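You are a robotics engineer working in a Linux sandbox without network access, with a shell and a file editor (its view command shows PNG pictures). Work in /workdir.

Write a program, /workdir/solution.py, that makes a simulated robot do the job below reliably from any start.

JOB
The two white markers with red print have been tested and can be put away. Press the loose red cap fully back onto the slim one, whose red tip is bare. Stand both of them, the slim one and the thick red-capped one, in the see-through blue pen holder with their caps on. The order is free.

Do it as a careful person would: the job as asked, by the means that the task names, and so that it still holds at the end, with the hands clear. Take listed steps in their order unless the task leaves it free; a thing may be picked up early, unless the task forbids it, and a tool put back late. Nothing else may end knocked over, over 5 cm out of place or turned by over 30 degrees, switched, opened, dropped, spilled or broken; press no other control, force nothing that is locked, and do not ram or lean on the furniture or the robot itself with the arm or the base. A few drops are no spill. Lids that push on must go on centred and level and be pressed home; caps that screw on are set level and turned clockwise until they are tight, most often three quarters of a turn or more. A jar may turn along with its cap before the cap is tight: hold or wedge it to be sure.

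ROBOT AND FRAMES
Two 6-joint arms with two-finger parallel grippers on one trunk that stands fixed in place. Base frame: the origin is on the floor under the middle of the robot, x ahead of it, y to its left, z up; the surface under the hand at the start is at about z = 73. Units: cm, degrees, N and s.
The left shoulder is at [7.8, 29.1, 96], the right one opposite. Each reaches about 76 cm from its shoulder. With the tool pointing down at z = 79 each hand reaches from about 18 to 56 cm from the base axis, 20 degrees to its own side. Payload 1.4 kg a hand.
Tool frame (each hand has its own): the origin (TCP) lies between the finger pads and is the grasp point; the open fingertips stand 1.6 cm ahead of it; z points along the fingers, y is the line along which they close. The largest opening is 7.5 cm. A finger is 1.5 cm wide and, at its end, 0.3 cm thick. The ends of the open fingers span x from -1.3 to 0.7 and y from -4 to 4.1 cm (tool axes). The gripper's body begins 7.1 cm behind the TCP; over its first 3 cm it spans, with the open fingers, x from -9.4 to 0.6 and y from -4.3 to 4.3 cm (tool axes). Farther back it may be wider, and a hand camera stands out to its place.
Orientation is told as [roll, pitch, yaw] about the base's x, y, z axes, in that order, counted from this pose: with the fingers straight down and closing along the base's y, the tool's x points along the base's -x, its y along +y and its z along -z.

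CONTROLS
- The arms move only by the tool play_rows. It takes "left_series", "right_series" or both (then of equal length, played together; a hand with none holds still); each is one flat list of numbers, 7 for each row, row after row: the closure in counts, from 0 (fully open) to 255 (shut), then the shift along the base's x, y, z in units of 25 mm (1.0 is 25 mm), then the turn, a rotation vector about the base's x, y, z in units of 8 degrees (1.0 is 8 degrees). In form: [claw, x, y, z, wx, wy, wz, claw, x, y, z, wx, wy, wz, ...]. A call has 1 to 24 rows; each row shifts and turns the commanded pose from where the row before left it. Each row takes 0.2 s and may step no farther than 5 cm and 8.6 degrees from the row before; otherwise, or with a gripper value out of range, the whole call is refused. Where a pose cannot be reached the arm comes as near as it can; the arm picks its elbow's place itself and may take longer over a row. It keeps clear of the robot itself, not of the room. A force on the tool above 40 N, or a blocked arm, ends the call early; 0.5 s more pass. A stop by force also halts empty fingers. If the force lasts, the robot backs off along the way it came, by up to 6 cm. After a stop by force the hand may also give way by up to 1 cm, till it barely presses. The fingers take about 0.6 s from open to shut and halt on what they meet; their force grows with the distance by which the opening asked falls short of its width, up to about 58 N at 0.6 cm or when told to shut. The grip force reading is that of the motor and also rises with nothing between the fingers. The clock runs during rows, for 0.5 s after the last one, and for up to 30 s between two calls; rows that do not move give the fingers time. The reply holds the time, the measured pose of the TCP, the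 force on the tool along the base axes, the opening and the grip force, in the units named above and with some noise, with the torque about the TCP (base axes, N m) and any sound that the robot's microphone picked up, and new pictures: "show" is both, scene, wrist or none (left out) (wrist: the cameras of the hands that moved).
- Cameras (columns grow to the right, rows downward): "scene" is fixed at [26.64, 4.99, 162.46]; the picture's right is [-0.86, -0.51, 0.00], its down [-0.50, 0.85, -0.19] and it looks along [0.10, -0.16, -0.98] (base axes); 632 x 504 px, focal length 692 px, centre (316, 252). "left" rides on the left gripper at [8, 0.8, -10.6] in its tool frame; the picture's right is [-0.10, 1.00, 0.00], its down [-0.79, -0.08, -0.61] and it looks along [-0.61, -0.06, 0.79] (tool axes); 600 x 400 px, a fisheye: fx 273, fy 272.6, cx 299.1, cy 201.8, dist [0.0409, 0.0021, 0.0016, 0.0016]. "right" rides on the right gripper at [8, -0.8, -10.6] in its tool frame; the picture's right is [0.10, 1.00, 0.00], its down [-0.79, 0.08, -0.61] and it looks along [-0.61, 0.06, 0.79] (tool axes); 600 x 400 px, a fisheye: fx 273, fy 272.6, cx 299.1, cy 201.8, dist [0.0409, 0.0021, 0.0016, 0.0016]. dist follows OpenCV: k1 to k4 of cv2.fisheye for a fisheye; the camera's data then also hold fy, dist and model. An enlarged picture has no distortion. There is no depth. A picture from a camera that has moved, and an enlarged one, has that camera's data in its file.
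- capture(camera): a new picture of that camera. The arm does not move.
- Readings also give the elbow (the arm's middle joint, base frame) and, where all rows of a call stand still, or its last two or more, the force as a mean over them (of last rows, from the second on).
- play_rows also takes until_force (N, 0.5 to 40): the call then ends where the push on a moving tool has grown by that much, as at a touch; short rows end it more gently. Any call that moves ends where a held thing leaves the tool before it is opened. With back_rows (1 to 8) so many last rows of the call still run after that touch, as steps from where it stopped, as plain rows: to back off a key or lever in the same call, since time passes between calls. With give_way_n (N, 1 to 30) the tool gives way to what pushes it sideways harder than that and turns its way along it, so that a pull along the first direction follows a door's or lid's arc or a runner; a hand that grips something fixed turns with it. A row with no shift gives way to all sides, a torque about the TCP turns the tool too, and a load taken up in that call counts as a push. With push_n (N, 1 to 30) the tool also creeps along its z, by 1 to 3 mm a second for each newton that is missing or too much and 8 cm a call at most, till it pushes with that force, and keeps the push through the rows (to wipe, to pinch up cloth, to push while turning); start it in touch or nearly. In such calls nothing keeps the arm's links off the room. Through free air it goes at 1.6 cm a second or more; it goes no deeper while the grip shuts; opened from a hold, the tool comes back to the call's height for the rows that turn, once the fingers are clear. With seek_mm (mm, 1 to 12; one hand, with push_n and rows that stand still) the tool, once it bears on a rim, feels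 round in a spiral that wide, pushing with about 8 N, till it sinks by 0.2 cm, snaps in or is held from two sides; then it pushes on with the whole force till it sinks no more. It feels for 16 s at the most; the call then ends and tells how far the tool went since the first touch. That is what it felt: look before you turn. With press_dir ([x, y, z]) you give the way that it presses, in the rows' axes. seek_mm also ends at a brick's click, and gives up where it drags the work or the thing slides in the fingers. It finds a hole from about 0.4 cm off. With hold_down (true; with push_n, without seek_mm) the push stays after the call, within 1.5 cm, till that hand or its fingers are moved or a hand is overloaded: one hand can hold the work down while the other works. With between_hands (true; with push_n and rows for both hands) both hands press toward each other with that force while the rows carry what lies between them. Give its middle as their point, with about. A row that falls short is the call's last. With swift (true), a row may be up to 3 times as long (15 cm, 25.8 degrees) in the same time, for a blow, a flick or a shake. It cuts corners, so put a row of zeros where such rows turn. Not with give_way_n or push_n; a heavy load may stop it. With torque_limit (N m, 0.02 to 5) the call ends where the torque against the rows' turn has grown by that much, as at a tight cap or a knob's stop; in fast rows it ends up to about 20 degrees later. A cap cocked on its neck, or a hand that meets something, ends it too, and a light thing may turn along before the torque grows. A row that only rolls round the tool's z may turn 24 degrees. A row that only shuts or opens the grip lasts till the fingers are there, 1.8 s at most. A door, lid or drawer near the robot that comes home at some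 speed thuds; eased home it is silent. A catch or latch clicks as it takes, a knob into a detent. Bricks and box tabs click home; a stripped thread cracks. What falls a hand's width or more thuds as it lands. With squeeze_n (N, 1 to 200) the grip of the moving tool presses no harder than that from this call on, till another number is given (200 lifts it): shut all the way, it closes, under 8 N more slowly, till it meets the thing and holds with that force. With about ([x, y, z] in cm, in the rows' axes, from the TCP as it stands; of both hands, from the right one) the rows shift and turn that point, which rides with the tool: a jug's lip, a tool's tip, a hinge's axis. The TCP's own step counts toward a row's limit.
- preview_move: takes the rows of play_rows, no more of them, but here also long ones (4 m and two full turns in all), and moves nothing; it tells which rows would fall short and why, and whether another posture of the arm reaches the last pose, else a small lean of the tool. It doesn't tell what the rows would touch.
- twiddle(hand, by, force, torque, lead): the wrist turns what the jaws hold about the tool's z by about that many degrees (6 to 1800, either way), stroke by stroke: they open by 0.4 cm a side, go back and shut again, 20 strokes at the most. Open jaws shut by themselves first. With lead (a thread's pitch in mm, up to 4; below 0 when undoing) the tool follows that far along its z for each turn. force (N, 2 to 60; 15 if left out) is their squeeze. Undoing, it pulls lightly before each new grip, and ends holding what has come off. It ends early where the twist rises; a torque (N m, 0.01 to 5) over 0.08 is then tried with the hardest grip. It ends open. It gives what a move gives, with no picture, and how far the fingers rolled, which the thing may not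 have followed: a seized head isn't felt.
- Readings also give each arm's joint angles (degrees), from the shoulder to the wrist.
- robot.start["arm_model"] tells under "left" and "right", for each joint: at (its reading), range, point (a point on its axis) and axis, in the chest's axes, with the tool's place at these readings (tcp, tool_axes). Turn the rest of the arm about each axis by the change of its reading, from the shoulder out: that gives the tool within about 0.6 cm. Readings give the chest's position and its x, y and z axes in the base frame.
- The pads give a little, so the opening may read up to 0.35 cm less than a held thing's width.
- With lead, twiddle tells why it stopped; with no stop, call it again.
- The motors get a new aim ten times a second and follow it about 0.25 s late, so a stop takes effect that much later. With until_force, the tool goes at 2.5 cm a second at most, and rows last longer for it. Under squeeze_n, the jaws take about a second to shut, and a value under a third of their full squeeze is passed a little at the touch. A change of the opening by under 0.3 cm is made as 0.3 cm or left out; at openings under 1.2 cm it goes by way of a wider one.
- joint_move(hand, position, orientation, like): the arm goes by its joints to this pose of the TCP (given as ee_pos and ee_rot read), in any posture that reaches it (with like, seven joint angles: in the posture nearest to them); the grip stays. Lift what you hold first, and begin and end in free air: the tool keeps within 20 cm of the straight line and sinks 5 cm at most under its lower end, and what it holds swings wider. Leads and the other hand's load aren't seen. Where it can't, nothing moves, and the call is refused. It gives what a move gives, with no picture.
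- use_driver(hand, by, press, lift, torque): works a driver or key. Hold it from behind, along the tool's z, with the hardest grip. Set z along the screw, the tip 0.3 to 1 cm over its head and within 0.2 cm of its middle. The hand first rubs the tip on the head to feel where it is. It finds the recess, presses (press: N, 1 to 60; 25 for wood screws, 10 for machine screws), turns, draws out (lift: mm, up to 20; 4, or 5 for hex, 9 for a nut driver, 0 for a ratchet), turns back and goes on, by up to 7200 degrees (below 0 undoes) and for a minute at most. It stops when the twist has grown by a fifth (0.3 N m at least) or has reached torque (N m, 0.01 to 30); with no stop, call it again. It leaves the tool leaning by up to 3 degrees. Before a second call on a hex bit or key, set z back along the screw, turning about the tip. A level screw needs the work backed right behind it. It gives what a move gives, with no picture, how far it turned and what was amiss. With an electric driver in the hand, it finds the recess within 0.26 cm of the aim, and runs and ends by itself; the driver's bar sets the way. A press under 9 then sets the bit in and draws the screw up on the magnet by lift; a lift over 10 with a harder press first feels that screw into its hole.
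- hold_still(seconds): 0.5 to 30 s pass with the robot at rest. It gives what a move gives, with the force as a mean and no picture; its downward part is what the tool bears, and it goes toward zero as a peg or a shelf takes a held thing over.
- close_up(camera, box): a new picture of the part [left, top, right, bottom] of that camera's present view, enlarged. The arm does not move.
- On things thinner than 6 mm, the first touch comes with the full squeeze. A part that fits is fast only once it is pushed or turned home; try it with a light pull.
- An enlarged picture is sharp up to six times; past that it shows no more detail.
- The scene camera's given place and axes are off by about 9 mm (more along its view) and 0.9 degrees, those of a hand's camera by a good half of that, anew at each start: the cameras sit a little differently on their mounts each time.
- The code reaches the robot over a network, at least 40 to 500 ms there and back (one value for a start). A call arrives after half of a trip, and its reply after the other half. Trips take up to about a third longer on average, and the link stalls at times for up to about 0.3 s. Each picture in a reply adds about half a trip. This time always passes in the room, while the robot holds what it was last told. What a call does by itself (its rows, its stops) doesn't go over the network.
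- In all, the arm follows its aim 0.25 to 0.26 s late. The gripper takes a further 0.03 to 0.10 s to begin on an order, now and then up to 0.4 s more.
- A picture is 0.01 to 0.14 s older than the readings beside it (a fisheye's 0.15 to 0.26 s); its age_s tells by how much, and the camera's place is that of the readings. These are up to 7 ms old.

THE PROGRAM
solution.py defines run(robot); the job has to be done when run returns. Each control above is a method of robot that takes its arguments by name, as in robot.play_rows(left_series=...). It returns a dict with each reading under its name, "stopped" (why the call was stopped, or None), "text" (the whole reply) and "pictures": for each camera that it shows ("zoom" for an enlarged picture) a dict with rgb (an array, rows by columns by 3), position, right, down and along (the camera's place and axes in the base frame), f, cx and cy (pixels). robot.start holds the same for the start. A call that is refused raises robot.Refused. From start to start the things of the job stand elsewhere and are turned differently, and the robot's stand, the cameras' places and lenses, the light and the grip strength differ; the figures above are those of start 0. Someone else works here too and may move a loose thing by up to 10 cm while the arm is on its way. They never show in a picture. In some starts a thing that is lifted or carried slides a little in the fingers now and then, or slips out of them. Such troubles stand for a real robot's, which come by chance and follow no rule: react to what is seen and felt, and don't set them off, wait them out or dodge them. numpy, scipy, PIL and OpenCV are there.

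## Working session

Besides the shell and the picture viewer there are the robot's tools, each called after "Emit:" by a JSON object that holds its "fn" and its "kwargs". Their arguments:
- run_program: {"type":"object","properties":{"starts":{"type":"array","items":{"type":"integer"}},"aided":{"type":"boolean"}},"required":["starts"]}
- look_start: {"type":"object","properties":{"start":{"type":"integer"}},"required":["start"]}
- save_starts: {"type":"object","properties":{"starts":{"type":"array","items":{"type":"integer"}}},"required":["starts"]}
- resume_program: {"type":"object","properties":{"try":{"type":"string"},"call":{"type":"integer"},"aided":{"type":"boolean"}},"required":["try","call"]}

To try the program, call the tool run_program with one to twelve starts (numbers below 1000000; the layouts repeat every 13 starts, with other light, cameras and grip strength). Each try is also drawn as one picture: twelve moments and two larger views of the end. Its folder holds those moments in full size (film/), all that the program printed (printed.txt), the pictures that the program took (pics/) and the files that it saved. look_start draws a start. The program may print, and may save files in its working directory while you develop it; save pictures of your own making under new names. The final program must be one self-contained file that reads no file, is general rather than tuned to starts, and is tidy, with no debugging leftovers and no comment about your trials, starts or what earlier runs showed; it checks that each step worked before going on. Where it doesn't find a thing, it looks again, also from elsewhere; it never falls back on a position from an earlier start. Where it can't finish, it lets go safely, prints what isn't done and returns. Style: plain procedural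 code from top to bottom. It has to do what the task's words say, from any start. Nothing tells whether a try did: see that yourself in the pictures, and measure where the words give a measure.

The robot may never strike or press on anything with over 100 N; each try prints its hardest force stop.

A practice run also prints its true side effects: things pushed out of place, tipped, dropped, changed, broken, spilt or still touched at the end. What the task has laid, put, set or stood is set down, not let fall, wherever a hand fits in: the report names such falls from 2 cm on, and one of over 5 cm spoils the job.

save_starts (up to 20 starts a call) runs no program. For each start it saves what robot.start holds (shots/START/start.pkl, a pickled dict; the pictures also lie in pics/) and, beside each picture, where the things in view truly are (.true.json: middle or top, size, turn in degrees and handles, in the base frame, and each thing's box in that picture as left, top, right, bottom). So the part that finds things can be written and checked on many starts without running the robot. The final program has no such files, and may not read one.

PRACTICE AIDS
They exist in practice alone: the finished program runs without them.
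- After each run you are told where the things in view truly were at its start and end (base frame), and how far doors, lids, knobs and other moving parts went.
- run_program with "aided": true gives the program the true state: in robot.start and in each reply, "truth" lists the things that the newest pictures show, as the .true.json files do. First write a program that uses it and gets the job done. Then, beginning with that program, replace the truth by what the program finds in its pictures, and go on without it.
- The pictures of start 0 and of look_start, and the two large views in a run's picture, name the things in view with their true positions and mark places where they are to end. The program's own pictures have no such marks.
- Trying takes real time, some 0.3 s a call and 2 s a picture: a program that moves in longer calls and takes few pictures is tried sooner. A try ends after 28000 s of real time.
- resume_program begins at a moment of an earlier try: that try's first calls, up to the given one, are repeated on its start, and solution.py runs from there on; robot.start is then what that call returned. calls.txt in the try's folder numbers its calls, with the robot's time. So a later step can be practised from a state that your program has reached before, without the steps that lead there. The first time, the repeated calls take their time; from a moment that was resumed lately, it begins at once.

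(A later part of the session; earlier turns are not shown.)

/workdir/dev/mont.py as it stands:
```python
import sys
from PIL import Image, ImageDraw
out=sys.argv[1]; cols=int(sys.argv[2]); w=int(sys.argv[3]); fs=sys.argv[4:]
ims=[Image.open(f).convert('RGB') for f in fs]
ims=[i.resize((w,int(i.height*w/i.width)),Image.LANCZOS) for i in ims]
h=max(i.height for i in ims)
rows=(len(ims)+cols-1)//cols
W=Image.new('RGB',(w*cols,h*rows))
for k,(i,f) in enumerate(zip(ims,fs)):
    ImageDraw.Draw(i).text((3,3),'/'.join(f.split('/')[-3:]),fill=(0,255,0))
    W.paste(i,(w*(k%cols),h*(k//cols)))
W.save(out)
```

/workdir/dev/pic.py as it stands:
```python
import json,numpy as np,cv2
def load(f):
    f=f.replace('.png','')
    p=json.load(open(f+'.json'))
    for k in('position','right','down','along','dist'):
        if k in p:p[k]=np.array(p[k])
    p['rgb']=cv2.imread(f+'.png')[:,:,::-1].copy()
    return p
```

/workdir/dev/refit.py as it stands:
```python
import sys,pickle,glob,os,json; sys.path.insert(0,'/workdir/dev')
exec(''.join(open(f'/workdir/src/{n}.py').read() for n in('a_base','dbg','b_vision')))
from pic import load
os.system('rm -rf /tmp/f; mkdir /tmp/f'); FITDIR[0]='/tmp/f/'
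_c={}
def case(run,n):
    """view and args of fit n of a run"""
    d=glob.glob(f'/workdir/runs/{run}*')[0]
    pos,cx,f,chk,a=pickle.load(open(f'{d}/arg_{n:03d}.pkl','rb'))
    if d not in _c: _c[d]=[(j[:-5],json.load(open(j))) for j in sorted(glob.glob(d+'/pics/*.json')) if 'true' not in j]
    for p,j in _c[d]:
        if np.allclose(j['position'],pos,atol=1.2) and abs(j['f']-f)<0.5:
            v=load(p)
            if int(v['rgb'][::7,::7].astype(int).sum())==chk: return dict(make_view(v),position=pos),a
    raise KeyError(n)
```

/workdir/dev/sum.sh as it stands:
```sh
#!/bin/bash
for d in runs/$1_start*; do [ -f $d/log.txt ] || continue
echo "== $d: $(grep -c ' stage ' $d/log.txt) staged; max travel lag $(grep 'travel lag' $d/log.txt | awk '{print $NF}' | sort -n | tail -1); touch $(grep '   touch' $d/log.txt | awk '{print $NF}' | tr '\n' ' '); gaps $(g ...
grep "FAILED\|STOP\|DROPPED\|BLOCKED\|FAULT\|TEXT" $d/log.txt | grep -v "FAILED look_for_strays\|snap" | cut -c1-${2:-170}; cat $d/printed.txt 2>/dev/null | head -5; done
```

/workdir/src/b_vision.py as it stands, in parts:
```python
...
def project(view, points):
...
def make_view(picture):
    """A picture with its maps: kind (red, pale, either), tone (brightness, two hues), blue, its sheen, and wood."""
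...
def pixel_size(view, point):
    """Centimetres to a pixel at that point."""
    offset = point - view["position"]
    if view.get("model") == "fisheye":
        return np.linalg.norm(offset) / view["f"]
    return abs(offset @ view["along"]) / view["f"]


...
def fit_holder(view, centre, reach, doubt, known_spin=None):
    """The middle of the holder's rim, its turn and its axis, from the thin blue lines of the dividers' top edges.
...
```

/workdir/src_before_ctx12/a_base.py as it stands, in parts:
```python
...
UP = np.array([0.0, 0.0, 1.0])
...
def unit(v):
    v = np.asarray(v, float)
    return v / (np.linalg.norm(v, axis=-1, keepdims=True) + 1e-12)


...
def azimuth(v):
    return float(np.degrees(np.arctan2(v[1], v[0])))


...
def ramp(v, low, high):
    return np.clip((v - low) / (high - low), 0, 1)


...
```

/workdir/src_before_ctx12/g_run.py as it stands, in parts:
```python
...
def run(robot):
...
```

```bash
cd /workdir && dev/sum.sh 037; grep -v -E "sight|thread|mount" runs/037_start735/log.txt | cut -c1-260 | tail -62
```

```text
== runs/037_start715: 0 staged; max travel lag 0.81; touch -0.1 0.31 ; gaps 1.54 1.6 1.25 1.12 1.38 ; off 0.08 0.09 0.04 ; sights 7; part 1 1 ; seat 0.64 9.22 
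== runs/037_start716: 2 staged; max travel lag 0.81; touch -0.07 0.48 0.35 0.02 ; gaps 1.53 1.52 1.61 1.26 1.15 1.13 1.33 ; off 0.11 0.14 0.05 ; sights 7; part 1 1 ; seat 0.74 9.2 
== runs/037_start718: 0 staged; max travel lag 0.92; touch 0.45 0.43 ; gaps 1.54 1.62 1.37 1.12 1.26 ; off 0.13 0.21 0.19 ; sights 10; part 1 1 ; seat 0.80 9.19 
== runs/037_start728: 0 staged; max travel lag 0.7; touch 0.37 0.32 ; gaps 1.52 1.64 1.3 1.12 1.3 ; off 0.18 0.21 0.17 ; sights 16; part 1 1 ; seat 0.82 9.18 
== runs/037_start729: 2 staged; max travel lag 1.13; touch 0.02 0.58 0.39 -0.11 ; gaps 1.54 1.51 1.62 1.26 1.15 1.12 1.37 ; off 0.12 0.07 0.04 ; sights 9; part 1 1 ; seat 0.74 9.22 
== runs/037_start730: 1 staged; max travel lag 0.99; touch 0.23 0.04 0.54 ; gaps 1.51 1.62 1.27 1.15 1.14 1.4 ; off 0.12 0.14 0.16 ; sights 9; part 1 1 ; seat 0.71 9.14 
== runs/037_start731: 0 staged; max travel lag 0.75; touch 0.3 0.46 ; gaps 1.53 1.67 1.26 1.12 1.36 ; off 0.19 0.21 0.14 ; sights 16; part 1 1 ; seat 0.66 9.21 
== runs/037_start732: 1 staged; max travel lag 0.89; touch 0.75 0.08 0.36 ; gaps 1.5 1.68 1.29 1.15 1.15 1.26 ; off 0.08 0.15 0.07 ; sights 6; part 1 1 ; seat 0.81 9.18 
== runs/037_start733: 0 staged; max travel lag 0.66; touch 0.58 0.03 ; gaps 1.49 1.65 1.27 1.13 1.32 ; off 0.18 0.13 0.15 ; sights 5; part 1 1 1 ; seat 0.84 9.31 
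[243|191] FAILED store_marker (slim,)
== runs/037_start735: 1 staged; max travel lag 0.81; touch 0.01 0.41 -0.09 ; gaps 1.52 1.52 1.63 1.29 1.14 1.25 ; off 0.08 0.18 0.07 ; sights 11; part 1 1 1 ; seat 0.80 9.2 
== runs/037_start736: 1 staged; max travel lag 0.84; touch 0.3 0.04 0.26 ; gaps 1.51 1.6 1.26 1.15 1.13 1.39 ; off 0.07 0.12 0.2 ; sights 7; part 1 1 ; seat 0.62 9.2 
== runs/037_start737: 0 staged; max travel lag 0.83; touch 0.47 0.43 ; gaps 1.51 1.62 1.27 1.13 1.4 ; off 0.02 0.04 0.08 ; sights 7; part 1 1 ; seat 0.66 9.2 
[364|239]    grip left {name: slim, foot: ([11.36, -0.03,  5.  ]), axis: ([-0.93,  0.  , -0.36]), score: 0.66} -> {name: slim, foot: ([11.4 , -0.05,  5.04]), axis: ([-0.93,  0.  , -0.36]), score: 0.67} gap 1.25
[364|239] travel right [ 53.43 -14.38  96.32] rows 10 spare 2.15
[368|240]    travel lag 0.4
[368|241]    seam 0.96 body 0.56
[368|241]    watch {top: ([56.66,  1.77, 83.46]), spin: (133.41), score: 0.83, axis: ([ 0.13, -0.03,  0.99])} slim mid [55.54 -0.65 97.68] axis [-0.03  0.01  1.  ] score 0.56 own slim mid [55.56 -1.12 98.18] axis [-0.01 -0.    1.  ] score 0.68
[368|241] travel right [ 36.38  -5.78 101.32] rows 9 spare 0.24
[372|242]    travel lag 0.34
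[372|243]    seam 0.93 body 0.81
[372|243]    watch {top: ([55.17,  0.18, 83.89]), spin: (125.25), score: 0.92, axis: ([ 0.03, -0.02,  1.  ])} slim mid [54.6   0.02 96.79] axis [-0.03  0.02  1.  ] score 0.81 own slim mid [55.57 -1.14 98.2 ] axis [-0.01 -0.    1.  ] score 0.68
[372|243]    offset [ 1.06 -0.78  6.63] resid [-0.   -0.05 -0.    0.05] tilts [-8.95 -3.48] lean [-7.47  1.87  0.  ]
[372|243]    part 1
[375|244]       steer l by [ 0.56  0.38 -0.03] off [0.04 0.01 0.17] 0.2 lag [ 0.   -0.1  -0.17] w [0.3 1.3 0.2 0.4 0.5 0.7] Fz -4.2
[377|245]       steer l by [-0.04 -0.01 -5.3 ] off [ 0.05 -0.08  0.58] 0.4 lag [-0.12 -0.22 -0.78] w [0.3 1.6 0.8 0.8 0.4 0.6] Fz 2.1
[378|246]       steer l by [-0.05  0.08 -0.58] off [ 0.06 -0.04 -0.09] 0.1 lag [-0.12 -0.02 -0.68] w [0.3 1.3 1.  0.8 0.3 0.6] Fz 3.3
[378|247]    seam 0.94 body 0.7
[378|247]    watch {top: ([55.21,  0.16, 83.85]), spin: (125.23), score: 0.80, axis: ([ 0.03, -0.02,  1.  ])} slim mid [54.28  0.56 91.81] axis [ 0.1 -0.   1. ] score 0.70 own slim mid [55.45 -0.62 92.93] axis [ 0.12 -0.03  0.99] score 0.68
[378|247] enter miss [ 1.06 -0.78  6.63] surprise [ 0.1  -0.11  0.11]
[381|248]       steer l by [-0.16  0.15 -0.5 ] off [-0.01  0.12 -0.15] 0.4 lag [-0.14 -0.08  0.78] w [0.1 1.4 1.1 1.2 0.2 0.6] Fz 1.0
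[382|249]       steer l by [ 0.01 -0.12 -0.5 ] off [ 0.22 -0.04  0.31] 0.9 lag [-0.35 -0.13 -0.94] w [0.2 1.5 1.1 0.5 0.1 0.4] Fz 1.9
[384|250]       steer l by [-0.22  0.04 -0.5 ] off [ 0.1  -0.21  0.47] 0.9 lag [-0.63  0.09 -1.55] w [0.  1.7 1.3 0.  0.3 0.4] Fz 0.4
[385|251]       steer l by [-0.1   0.21 -0.5 ] off [0.25 0.   0.43] 0.9 lag [-0.89  0.09 -1.97] w [0.  1.8 1.4 0.  0.3 0.4] Fz 4.5
[385|251]    rim 0.58
[387|252]       steer l by [0. 0. 2.] off [-0.01 -0.05 -0.14] 0.1 lag [-0.19 -0.17  1.34] w [0.1 1.6 1.1 1.3 0.2 0.6] Fz -3.7
[387|252] travel right [ 36.38  -5.78 101.32] rows [] spare 4.32
[387|252]    travel lag 0.34
[387|253]    seam 0.94 body 0.7
[387|253]    watch {top: ([55.26,  0.17, 83.83]), spin: (125.03), score: 0.83, axis: ([ 0.03, -0.02,  1.  ])} slim mid [54.56  0.62 92.55] axis [0.08 0.   1.  ] score 0.70 own slim mid [55.61 -0.55 93.85] axis [ 0.1  -0.03  0.99] score 0.68
[387|253] travel right [ 53.43 -14.38  96.32] rows 9 spare 1.22
[391|254]    travel lag 0.38
[391|255]    seam 0.95 body 0.65
[391|255]    watch {top: ([56.64,  1.29, 83.59]), spin: (131.51), score: 0.84, axis: ([ 0.12, -0.03,  0.99])} slim mid [55.64 -0.08 93.37] axis [ 0.09 -0.01  1.  ] score 0.65 own slim mid [55.6  -0.59 93.94] axis [ 0.1  -0.03  0.99] score 0.68
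[391|255]    offset [ 0.87 -0.    2.1 ] resid [-0.    0.02 -0.   -0.02] tilts [-0.4  -1.81] lean [-1.57  0.07  0.  ]
[391|255]    part 1
[393|256]       steer l by [-0.53 -0.01 -0.03] off [ 0.04 -0.02  0.24] 0.6 lag [-0.27 -0.21  1.1 ] w [0.1 1.3 1.5 2.  0.5 0.4] Fz -0.6
[394|257]       steer l by [-0.04  0.02 -0.84] off [0.09 0.01 0.43] 0.8 lag [-0.26 -0.25 -1.04] w [0.1 1.7 1.3 1.4 0.6 0.4] Fz 1.1
[396|258]       steer l by [-0.09 -0.01 -0.43] off [-0.11  0.08 -0.46] 1.0 lag [-0.08 -0.37 -0.07] w [0.1 1.3 1.  0.5 0.8 0.4] Fz -1.0
[396|259]    seam 0.95 body 0.65
[396|259]    watch {top: ([56.4 ,  0.27, 84.13]), spin: (132.29), score: 0.77, axis: ([0.12, 0.  , 0.99])} slim mid [54.83 -0.11 92.46] axis [ 0.13 -0.02  0.99] score 0.65 own slim mid [54.73 -0.45 92.86] axis [ 0.14 -0.04  0.99] score 0.68
[396|259] enter miss [ 0.87 -0.    2.1 ] surprise [ 0.22 -0.06 -0.01]
[398|260]       steer l by [-0.11 -0.02 -0.5 ] off [-0.06  0.04 -0.13] 0.9 lag [-0.32 -0.28  0.73] w [0.  1.6 1.7 1.7 0.3 0.5] Fz 1.3
[400|261]       steer l by [ 0.06 -0.04 -0.5 ] off [-0.02 -0.04  0.11] 0.5 lag [-0.26 -0.19  0.62] w [0.  1.4 1.3 0.9 0.3 0.4] Fz 1.7
[401|262]       steer l by [ 0.02  0.04 -0.5 ] off [ 0.04 -0.1   0.33] 0.8 lag [-0.25 -0.08 -1.07] w [0.1 1.7 0.9 0.1 0.2 0.5] Fz 1.0
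[402|263]       steer l by [-0.04  0.1  -0.5 ] off [ 0.   -0.04 -0.17] 0.1 lag [ 0.01 -0.24 -0.23] w [0.1 1.5 1.  0.4 0.1 0.4] Fz -0.4
[404|264]       steer l by [-0.    0.04 -0.5 ] off [-0.12  0.04 -0.12] 0.5 lag [-0.18 -0.13 -0.77] w [0.1 1.5 1.2 1.  0.2 0.5] Fz 2.7
[405|265]       steer l by [ 0.12 -0.04 -0.34] off [ 0.   -0.03 -0.07] 0.1 lag [-0.19 -0.1  -0.7 ] w [0.1 1.4 1.3 1.2 0.1 0.5] Fz 2.4
[405|265]    rim -1.87
[407|266]       steer l by [-0.    0.03 -2.13] off [0.   0.13 0.17] 0.1 lag [-0.23 -0.22 -0.86] w [0.  1.6 1.5 1.7 0.2 0.5] Fz 2.4
[408|267]       steer l by [-0.   -0.13 -2.67] off [ 0.06 -0.03 -0.06] 0.1 lag [-0.36 -0.16 -0.78] w [0.  1.4 1.8 1.9 0.2 0.6] Fz 2.9
[410|268]       steer l by [-0.06  0.03 -2.44] off [-0.15 -0.1   0.02] 0.4 lag [-0.26 -0.04 -0.77] w [0.  1.6 1.3 1.3 0.3 0.6] Fz 2.7
[411|269]       steer l by [ 0.15  0.1  -0.4 ] off [ 0.06 -0.09  0.38] 0.6 lag [ 0.24 -0.25 -0.27] w [0.1 1.9 1.4 1.  0.2 0.5] Fz 1.1
[412|270]       steer l by [-0.06  0.09 -0.4 ] off [ 0.17 -0.16  0.38] 0.5 lag [-0.17  0.02 -0.96] w [0.1 2.  0.7 0.6 0.  0.3] Fz 1.0
[414|271]       steer l by [-0.17  0.16 -0.4 ] off [ 0.21 -0.1   0.4 ] 1.0 lag [-0.58  0.19 -1.63] w [0.1 2.1 0.7 0.  0.1 0.1] Fz 2.6
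[414|271]    floor 1.48
[419|274]       steer l by [-3.06  3.27  3.22] off [-0.15  0.1   0.07] 0.3 lag [-0.29 -0.08  0.21] w [0.  1.2 0.6 1.8 0.4 0.8] Fz -1.6
[419|275]    in holder right 0.76 slim mid [55.95  0.91 81.9 ] axis [-0.03 -0.04  1.  ] score 0.89 -1.37 0.68
[419|275] travel right [ 25. -30.  95.] rows 10 spare 2.15
[423|276]    travel lag 0.51
[423|276] travel left [25. 30. 95.] rows 13 spare 1.76
[427|277]    travel lag 0.45
[427|279]    holder {top: ([58.36, -1.72, 86.25]), spin: (114.93), score: 0.81, axis: ([-0.,  0.,  1.])}
[427|279] SURVEY [58.58 -1.49 83.9 ] []
[427|279] FAILED look_for_strays ([thick, slim],)
```

View /workdir/runs/037_start735/film.png

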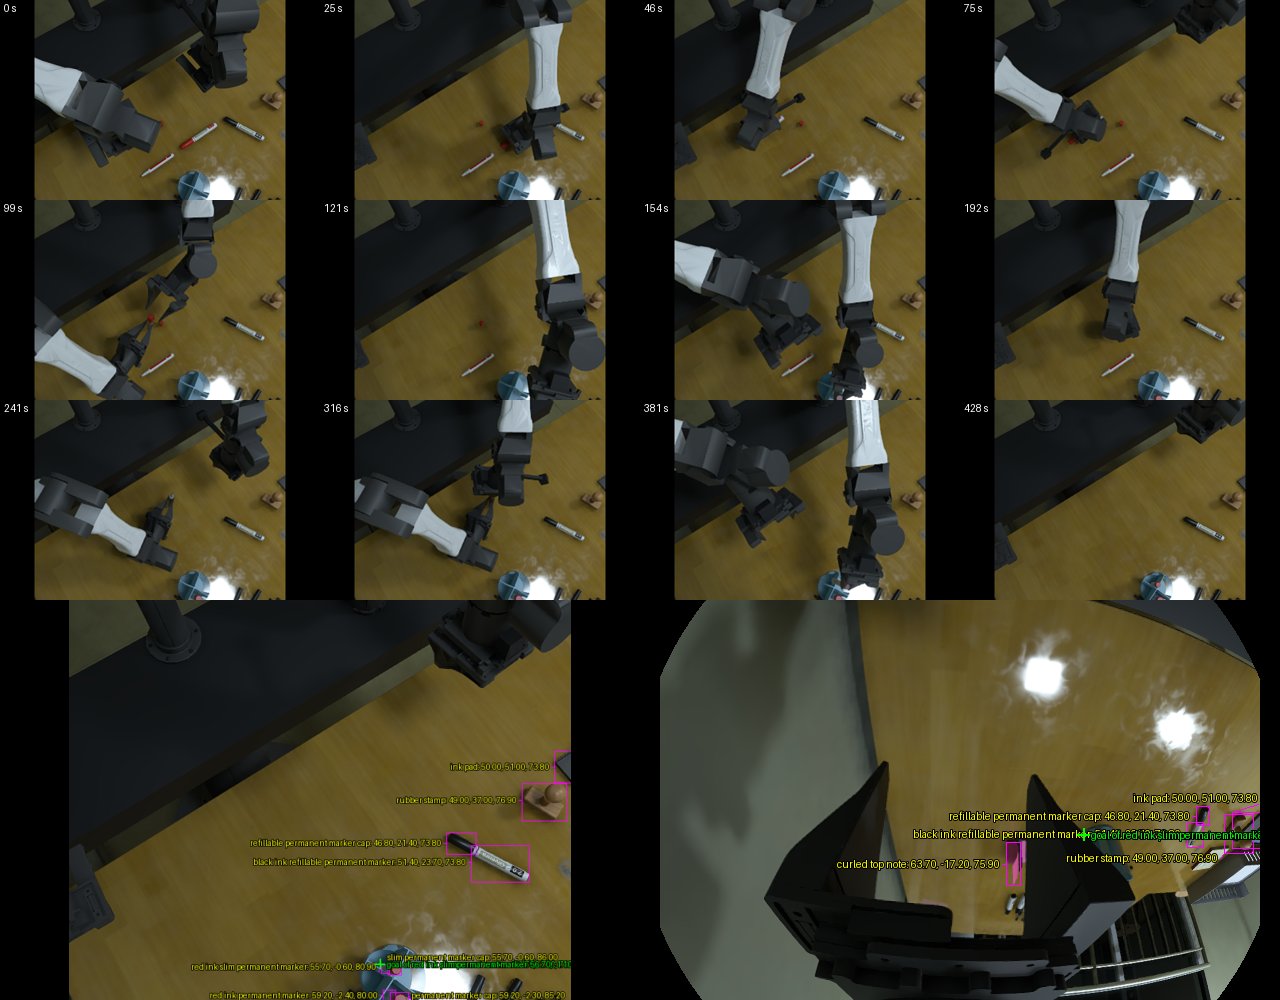

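```bash
cd /workdir && grep -E "SURVEY|insertion|holder \{|floor|rim|enter|in holder" runs/037_start735/log.txt | cut -c1-220; cd runs/037_start735; ls fit_* | tail -22 | tr '\n' ' '; python3 - <<'E'
import glob,subprocess
fs=sorted(glob.glob('fit_*'))[-23:]
fs=[f for f in fs if 'holder' in f]
subprocess.run(['python3','../../dev/mont.py','/tmp/m.jpg','4','450']+fs)
E
```

```text
[4|4]    holder {top: ([57.69, -2.18, 86.47]), spin: (122.52), score: 0.80, axis: ([-0., -0.,  1.])}
[4|8] SURVEY [57.91 -1.95 83.9 ] [thick mid [46.52  9.76 73.85] axis [-0.02 -1.    0.  ] score 0.97, bare mid [46.68 -7.05 73.65] axis [-0.01 -1.    0.  ] score 0.97, cap mid [36.4   1.72 75.15] axis [0. 0. 1.] score 0.9
[56|37]    holder {top: ([57.69, -2.18, 86.47]), spin: (122.52), score: 0.80, axis: ([-0., -0.,  1.])}
[56|41] SURVEY [57.91 -1.95 83.9 ] [thick mid [31.51 -8.98 73.85] axis [ 0.07 -1.    0.  ] score 0.96, bare mid [46.68 -7.05 73.65] axis [-0.01 -1.    0.  ] score 0.97, cap mid [36.42  1.71 75.15] axis [0. 0. 1.] score 0
[113|72]    holder {top: ([57.69, -2.18, 86.48]), spin: (122.48), score: 0.81, axis: ([-0., -0.,  1.])}
[113|75] SURVEY [57.91 -1.95 83.9 ] [bare mid [46.68 -7.05 73.65] axis [-0.01 -1.    0.  ] score 0.97, cap mid [36.43  1.7  75.15] axis [0. 0. 1.] score 0.94]
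[113|75] insertion left ((3.12), ([ 2.34, -0.76,  0.  ]), ([0.77, 0.64, 0.  ]))
[135|85] enter miss [ 1.93 -0.56  3.92] surprise [-0.03 -0.15 -0.1 ]
[145|92]    rim -1.97
[157|101]    floor 0.12
[162|105]    in holder right 0.97 thick mid [58.15 -0.88 80.36] axis [ 0.   -0.02  1.  ] score 0.96 -0.12 0.03
[170|109]    holder {top: ([57.7 , -2.18, 86.44]), spin: (122.66), score: 0.84, axis: ([-0.,  0.,  1.])}
[170|112] SURVEY [57.92 -1.95 83.9 ] [bare mid [46.68 -7.05 73.65] axis [-0.01 -1.    0.  ] score 0.97, cap mid [36.41  1.71 75.15] axis [0. 0. 1.] score 0.94]
[360|237]    holder {top: ([57.71, -2.17, 86.4 ]), spin: (122.72), score: 0.83, axis: ([-0., -0.,  1.])}
[360|237] SURVEY [57.92 -1.95 83.9 ] []
[360|237] insertion left ((1.64), ([-2.4 ,  0.52,  0.  ]), ([0.71, 0.71, 0.  ]))
[378|247] enter miss [ 1.06 -0.78  6.63] surprise [ 0.1  -0.11  0.11]
[385|251]    rim 0.58
[396|259] enter miss [ 0.87 -0.    2.1 ] surprise [ 0.22 -0.06 -0.01]
[405|265]    rim -1.87
[414|271]    floor 1.48
[419|275]    in holder right 0.76 slim mid [55.95  0.91 81.9 ] axis [-0.03 -0.04  1.  ] score 0.89 -1.37 0.68
[427|279]    holder {top: ([58.36, -1.72, 86.25]), spin: (114.93), score: 0.81, axis: ([-0.,  0.,  1.])}
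[427|279] SURVEY [58.58 -1.49 83.9 ] []
fit_106_slim.jpg fit_107_holder.jpg fit_108_slim.jpg fit_109_slim.jpg fit_110_holder.jpg fit_111_slim.jpg fit_112_slim.jpg fit_113_holder.jpg fit_114_slim.jpg fit_115_slim.jpg fit_116_holder.jpg fit_117_slim.jpg fit_118_slim.jpg fit_119_holder.jpg fit_120_slim.jpg fit_121_slim.jpg fit_122_holder.jpg fit_123_slim.jpg fit_124_slim.jpg fit_125_holder.jpg fit_126_slim.jpg fit_127_holder.jpg 
```

View /tmp/m.jpg

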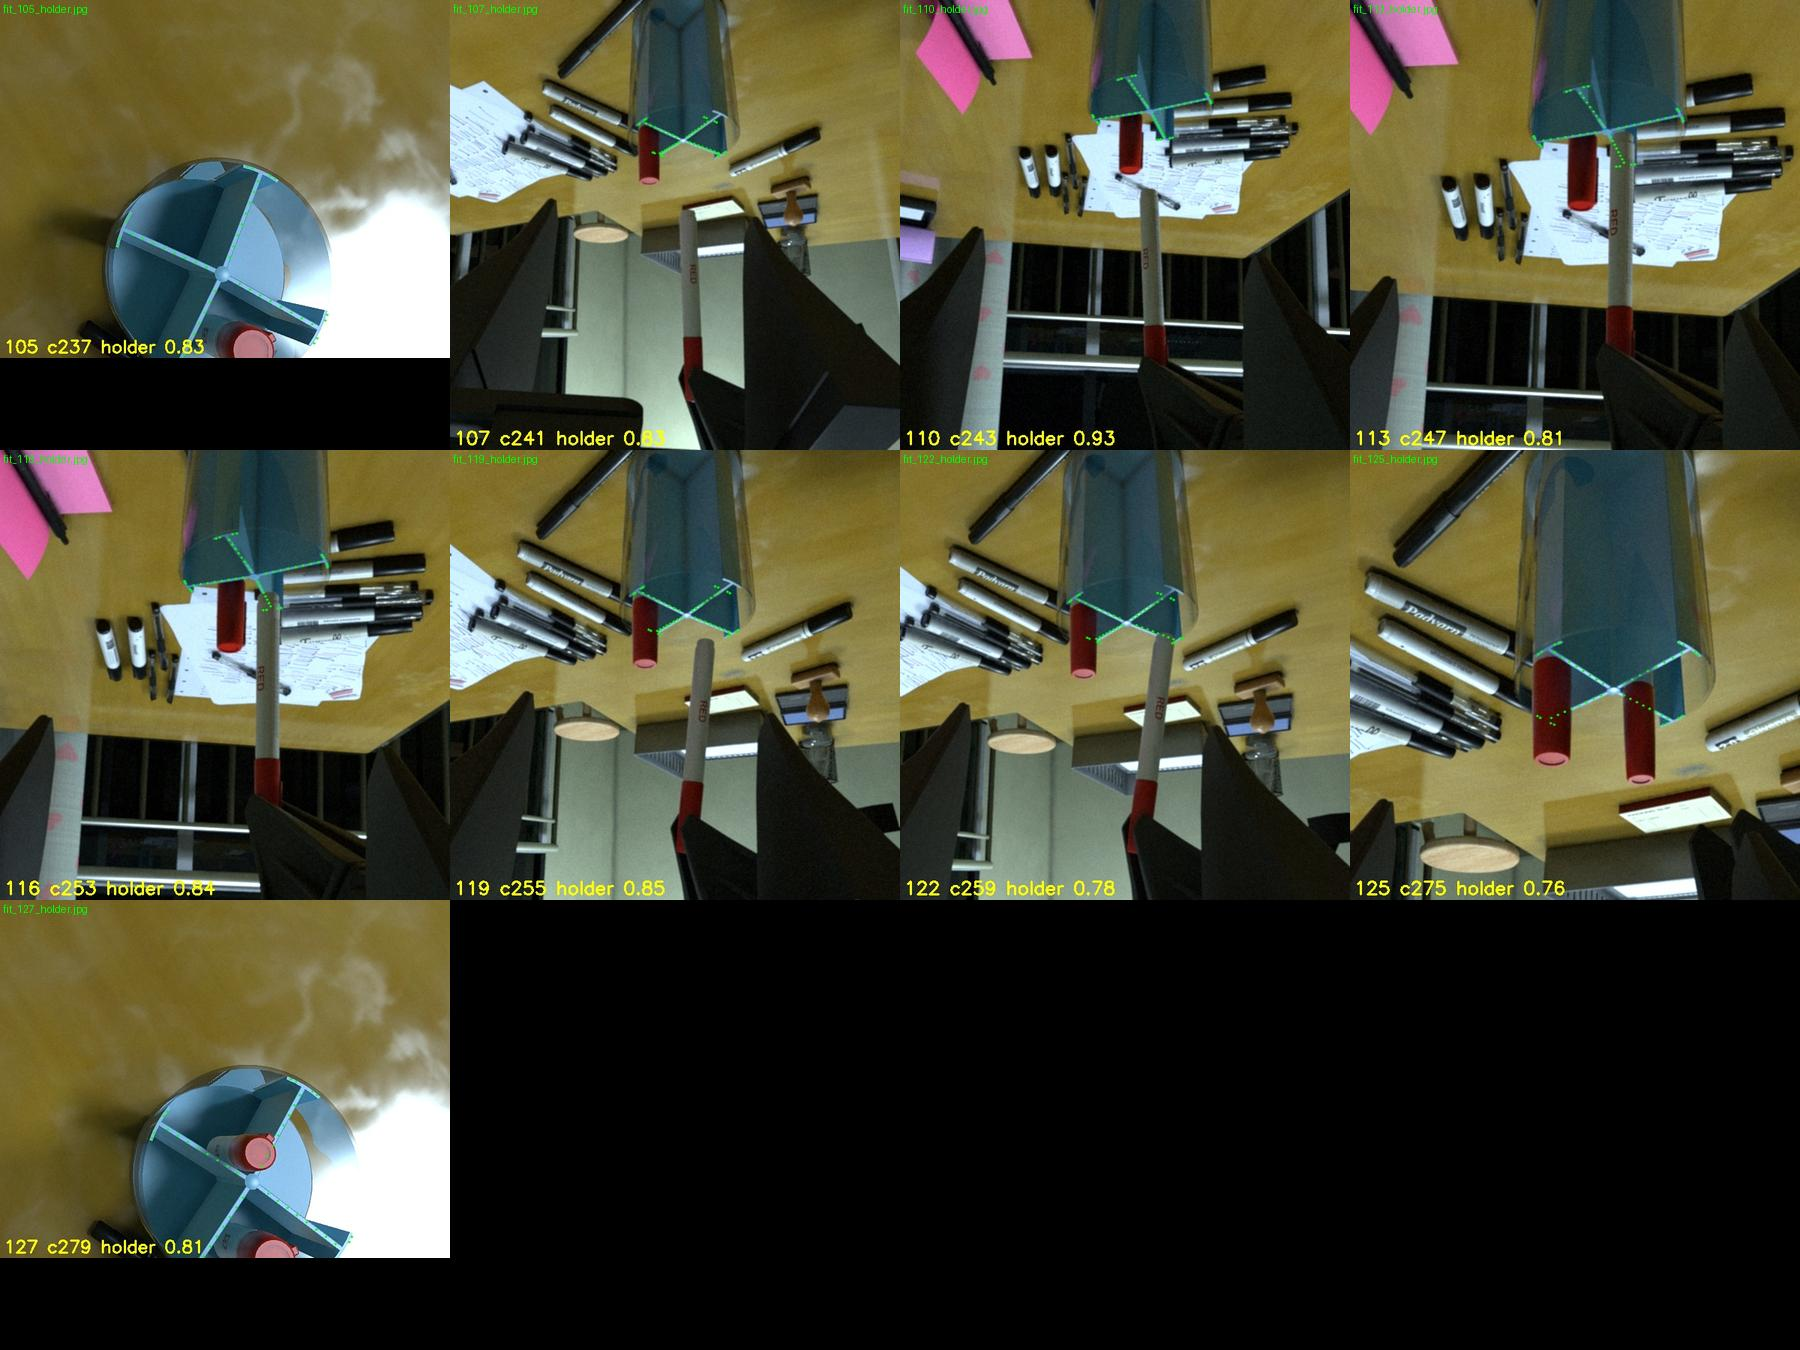

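```bash
cd /workdir && cat > /tmp/collect.py <<'E'
exec(open('/workdir/dev/refit.py').read())
import glob,pickle,os
cases=[]
for d in sorted(glob.glob('/workdir/runs/03[347]*')):
    for f in sorted(glob.glob(d+'/arg_*.pkl')):
        a=pickle.load(open(f,'rb'))[4]
        if len(a)==4 and a[3] is not None:
            n=int(f[-7:-4])
            try: v,a=case(os.path.basename(d),n)
            except KeyError: print("miss",d,n); continue
            cases.append((os.path.basename(d),n,{k:v[k] for k in v if k in('rgb','position','right','down','along','f','cx','cy','fy','model','dist')},a))
pickle.dump(cases,open('/tmp/holder_cases.pkl','wb')); print(len(cases))
E
python3 /tmp/collect.py; cat > /tmp/t.py <<'E'
exec(open('/workdir/dev/refit.py').read())
import pickle,time
def debug_fit(*a): pass
cases=pickle.load(open('/tmp/holder_cases.pkl','rb'))
res=[]
for d,n,pic,a in cases:
    v=dict(make_view(pic),position=np.array(pic['position']))
    h=fit_holder(v,*a); res.append(h)
    ray=unit(h['top']-v['position']); side=unit(np.cross(UP,ray)); fw=np.cross(side,UP)
    print(d,n,'score %.2f'%h['score'],'dspin %.1f'%(h['spin']-a[3]),'tilt side %.1f fwd %.1f'%(np.degrees(h['axis']@side),np.degrees(h['axis']@fw)),'bear %.0f'%azimuth(ray),'z %.1f'%h['top'][2])
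pickle.dump(res,open('/tmp/holder_res.pkl','wb'))
E
time python3 /tmp/t.py > /tmp/o.txt; awk '{ if ($6>5||$6<-5||$9>4||$9<-4||$4<0.72) print }' /tmp/o.txt; wc -l /tmp/o.txt
```

```text
miss /workdir/runs/034_start725 18
miss /workdir/runs/034_start725 76
miss /workdir/runs/037_start733 22
miss /workdir/runs/037_start733 25
miss /workdir/runs/037_start733 28
miss /workdir/runs/037_start733 31
miss /workdir/runs/037_start733 82
miss /workdir/runs/037_start733 85
miss /workdir/runs/037_start733 90
miss /workdir/runs/037_start733 93
miss /workdir/runs/037_start733 96
miss /workdir/runs/037_start733 99
177
033_start703 28 score 1.00 dspin -5.6 tilt side -1.6 fwd 1.5 bear 17 z 82.6
034_start716 25 score 0.98 dspin -4.6 tilt side -5.1 fwd 2.4 bear 71 z 82.9
034_start716 28 score 1.01 dspin -5.8 tilt side -1.5 fwd 2.1 bear 17 z 82.6
034_start716 31 score 1.01 dspin -5.9 tilt side -1.4 fwd 2.2 bear 17 z 82.6
034_start716 105 score 0.83 dspin -4.0 tilt side -5.7 fwd 1.7 bear 71 z 82.8
034_start716 111 score 0.89 dspin -6.5 tilt side -0.7 fwd 3.0 bear 6 z 82.7
034_start717 21 score 0.91 dspin 0.9 tilt side -4.1 fwd 0.6 bear 14 z 84.0
034_start717 24 score 0.92 dspin 1.0 tilt side -4.2 fwd 1.0 bear 14 z 84.0
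034_start720 72 score 0.65 dspin 1.7 tilt side 2.6 fwd -0.4 bear 63 z 85.1
037_start715 31 score 0.74 dspin 7.6 tilt side -2.2 fwd 4.5 bear 12 z 85.1
037_start716 32 score 0.98 dspin -4.9 tilt side -5.3 fwd 2.1 bear 71 z 82.9
037_start716 35 score 1.01 dspin -6.0 tilt side -1.7 fwd 2.1 bear 17 z 82.5
037_start716 38 score 1.01 dspin -5.9 tilt side -1.8 fwd 2.3 bear 17 z 82.5
037_start716 41 score 1.00 dspin -5.7 tilt side -1.9 fwd 2.3 bear 17 z 82.5
037_start716 103 score 0.87 dspin -4.7 tilt side -5.3 fwd 2.5 bear 60 z 82.5
037_start716 109 score 0.88 dspin -5.1 tilt side -1.5 fwd 2.6 bear 6 z 82.7
037_start716 112 score 0.87 dspin -5.7 tilt side -1.4 fwd 2.2 bear 6 z 82.8
037_start728 28 score 0.88 dspin 5.3 tilt side -5.1 fwd 1.2 bear 13 z 84.3
037_start729 32 score 0.95 dspin -3.5 tilt side -4.5 fwd 2.8 bear 67 z 82.5
037_start729 112 score 0.83 dspin -3.8 tilt side -4.3 fwd 2.4 bear 67 z 82.7
037_start730 28 score 0.92 dspin 1.0 tilt side -5.7 fwd 1.3 bear 16 z 83.8
037_start730 111 score 0.90 dspin 0.3 tilt side -4.1 fwd 0.5 bear 16 z 83.8
037_start732 99 score 0.91 dspin 12.2 tilt side 3.9 fwd 5.6 bear 14 z 83.3
037_start733 79 score 0.70 dspin 2.4 tilt side 1.6 fwd -3.3 bear 52 z 85.7
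037_start735 107 score 0.83 dspin 10.7 tilt side -7.4 fwd 0.4 bear 75 z 83.5
037_start735 119 score 0.85 dspin 8.8 tilt side -7.0 fwd 0.1 bear 75 z 83.6
037_start735 122 score 0.78 dspin 9.6 tilt side -6.9 fwd 1.9 bear 75 z 84.1
037_start735 125 score 0.76 dspin -5.2 tilt side 0.6 fwd -2.5 bear 74 z 84.9
037_start737 91 score 0.67 dspin 4.1 tilt side -4.8 fwd 1.5 bear -1 z 81.1
037_start737 94 score 0.71 dspin 10.9 tilt side -3.8 fwd -1.3 bear -1 z 78.3
177 /tmp/o.txt
real	0m15.453s
user	0m15.671s
sys	0m0.388s
```

```bash
cd /workdir/runs && python3 ../dev/mont.py /tmp/m.jpg 4 480 037_start715/fit_031* 037_start732/fit_099* 037_start737/fit_091* 037_start737/fit_094* 037_start733/fit_079* 034_start720/fit_072* 037_start733/fit_082* 037_start733/fit_085*; grep -E "watch|FAILED|enter" 037_start733/log.txt | cut -c1-200 | tail -12;  grep -E "watch|FAILED|enter|in holder" 037_start737/log.txt | cut -c1-200 | tail -6
```

```text
[66|50]    watch {top: ([61.05, -5.82, 86.36]), spin: (128.54), score: 0.96, axis: ([-0.05, -0.07,  1.  ])} thick mid [ 60.24 -10.49  98.44] axis [-0.01  0.    1.  ] score 0.73 own thick mid [ 60.1  -
[70|54]    watch {top: ([61.01, -5.86, 86.38]), spin: (128.07), score: 0.92, axis: ([-0.05, -0.06,  1.  ])} thick mid [60.12 -9.19 94.94] axis [-0.01 -0.05  1.  ] score 0.65 own thick mid [ 60.   -10.
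[70|54] enter miss [ 0.11 -1.85  5.32] surprise [-0.01 -0.19 -0.07]
[230|184]    watch {top: ([61.1 , -7.18, 85.72]), spin: (129.19), score: 0.70, axis: ([-0.06, -0.03,  1.  ])} slim mid [57.79 -8.55 99.96] axis [-0.07  0.06  1.  ] score 0.45 own slim mid [57.92 -9.23
[234|186]    watch {top: ([59.92, -5.73, 86.35]), spin: (126.56), score: 0.84, axis: ([-0.05, -0.05,  1.  ])} slim mid [ 57.65  -7.99 100.42] axis [-0.01  0.    1.  ] score 0.85 own slim mid [57.91 -9
[238|189]    watch {top: ([63.08, -4.67, 84.59]), spin: (136.98), score: 0.58, axis: ([ 0.08, -0.04,  1.  ])} slim mid [59.8  -5.41 93.56] axis [ 0.04 -0.05  1.  ] score 0.60 own slim mid [58.29 -7.14
[243|191] FAILED store_marker (slim,)
[254|198]    watch {top: ([60.56, -7.68, 85.47]), spin: (129.01), score: 0.69, axis: ([-0.04, -0.01,  1.  ])} slim mid [ 60.68  -5.84 100.25] axis [-0.07  0.04  1.  ] score 0.38 own slim mid [60.92 -7
[256|200]    watch {top: ([60.77, -6.27, 86.22]), spin: (128.37), score: 0.81, axis: ([-0.06, -0.07,  1.  ])} slim mid [ 61.08  -6.06 100.96] axis [-0.01  0.02  1.  ] score 0.79 own slim mid [60.92 -7
[262|204]    watch {top: ([60.95, -6.2 , 86.21]), spin: (127.68), score: 0.79, axis: ([-0.06, -0.06,  1.  ])} slim mid [61.08 -4.45 94.31] axis [ 0.01 -0.05  1.  ] score 0.73 own slim mid [61.02 -5.78
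[262|204] enter miss [-0.01 -1.9   8.09] surprise [-0.21 -0.15 -0.48]
[287|231] FAILED look_for_strays ([thick, slim],)
[227|187]    watch {top: ([55.91, -4.23, 82.91]), spin: (50.29), score: 0.90, axis: ([0.01, 0.04, 1.  ])} slim mid [55.93 -1.51 98.01] axis [-0.07  0.02  1.  ] score 0.39 own slim mid [55.66 -1.77 98.
[230|189]    watch {top: ([55.98, -5.1 , 83.3 ]), spin: (50.27), score: 0.81, axis: ([0.03, 0.03, 1.  ])} slim mid [55.76 -2.36 98.45] axis [-0.02  0.03  1.  ] score 0.65 own slim mid [55.66 -1.79 98.
[235|193]    watch {top: ([58.18, -4.65, 81.14]), spin: (53.59), score: 0.67, axis: ([ 0.03, -0.08,  1.  ])} slim mid [56.76 -2.56 90.88] axis [0.04 0.02 1.  ] score 0.60 own slim mid [55.39 -1.52 91.
[235|193] enter miss [ 0.66 -0.15  8.22] surprise [ 0.2  -0.39  0.29]
[255|211]    in holder right 0.71 slim mid [58.68 -2.39 75.08] axis [-0.02 -0.01  1.  ] score 0.66 -0.07 0.49
[261|217] FAILED look_for_strays ([thick, slim],)
```

View /tmp/m.jpg

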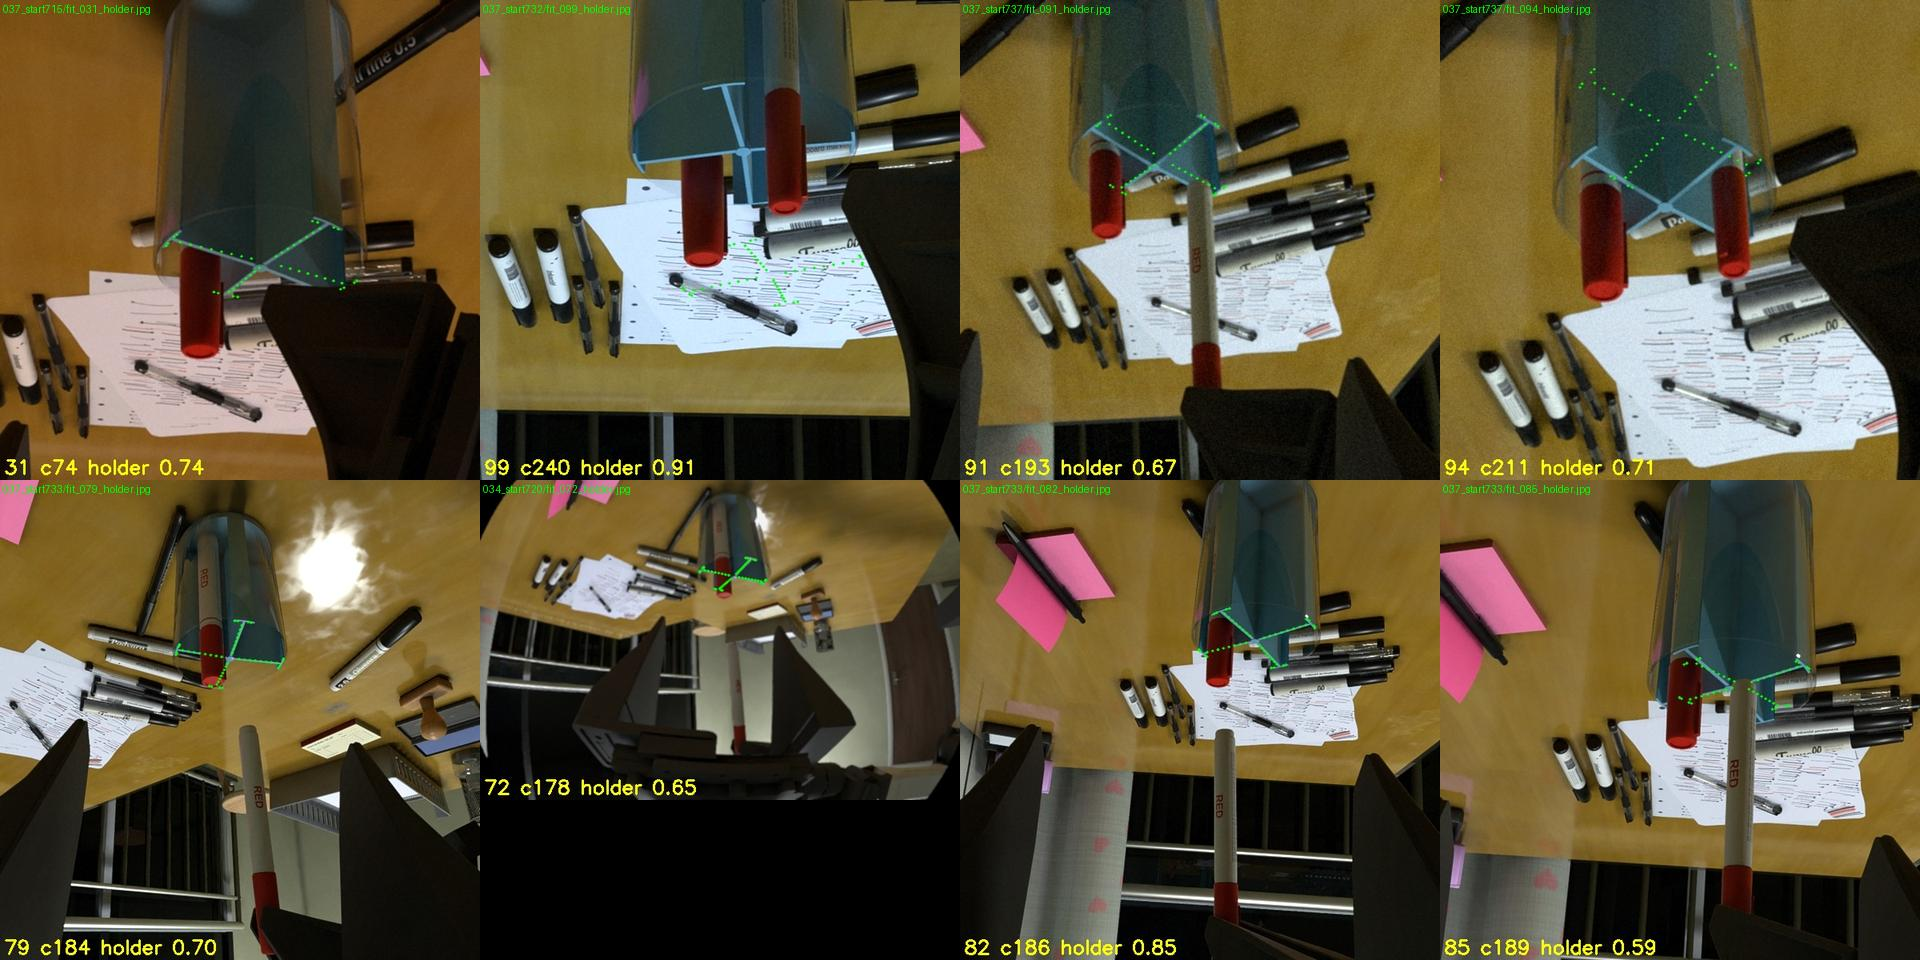

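```bash
cd /workdir && sed -i 's/atol=1.2/atol=2.0/' dev/refit.py && python3 /tmp/collect.py && cat > /tmp/t.py <<'E'
exec(open('/workdir/dev/refit.py').read())
import pickle,time
def debug_fit(*a): pass
cases=pickle.load(open('/tmp/holder_cases.pkl','rb'))
want=[('037_start715',31),('037_start732',99),('037_start737',94),('037_start733',85),('037_start735',107),('034_start720',72)]
ims=[]
for d,n,pic,a in cases:
    if (d,n) in want:
        v=dict(make_view(pic),position=np.array(pic['position']))
        pixel=pixel_size(v,a[0])
        disc = cv2.getStructuringElement(cv2.MORPH_ELLIPSE, (max(5, int(0.45 / pixel) | 1),) * 2)
        lines = ramp(cv2.morphologyEx(v["sheen"], cv2.MORPH_TOPHAT, disc), 0.02, 0.1) * cv2.dilate(v["blue"], disc)
        r,g,b=cv2.split(cv2.GaussianBlur(pic['rgb'].astype(np.float32),(0,0),0.05/pixel))
        t=np.minimum(b-r,1.6*(g-r))/(b+25)
        c=project(v,a[0]).astype(int); R=int(9/pixel)
        def crop(m):
            m=np.pad(m,((R,R),(R,R))+((0,0),)*(m.ndim-2))[c[1]:c[1]+2*R,c[0]:c[0]+2*R]
            if m.ndim==2: m=np.dstack([np.clip(m,0,1)*255]*3)
            return cv2.resize(m.astype(np.uint8),(320,320))
        print(d,n,'pixel',pixel,pic['rgb'].shape,np.percentile(t,[90,98,99.5]))
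        ims.append(np.vstack([crop(pic['rgb'][:,:,::-1]),crop(lines),crop(t*2.5+0.25),crop(np.minimum(b-r,1.6*(g-r))/80+0.2)]))
cv2.imwrite('/tmp/m.jpg',np.hstack(ims))
E
python3 /tmp/t.py
```

```text
189
034_start720 72 pixel 0.09749242078430893 (400, 600, 3) [0.   0.05 0.21]
037_start715 31 pixel 0.03161968965835941 (600, 600, 3) [0.02 0.13 0.19]
037_start732 99 pixel 0.031646399796497 (600, 600, 3) [0.15 0.35 0.43]
037_start733 85 pixel 0.043023617261773596 (600, 600, 3) [0.05 0.28 0.33]
037_start735 107 pixel 0.05942968603153912 (600, 600, 3) [0.14 0.29 0.35]
037_start737 94 pixel 0.031590985348199936 (600, 600, 3) [0.1  0.27 0.32]
```

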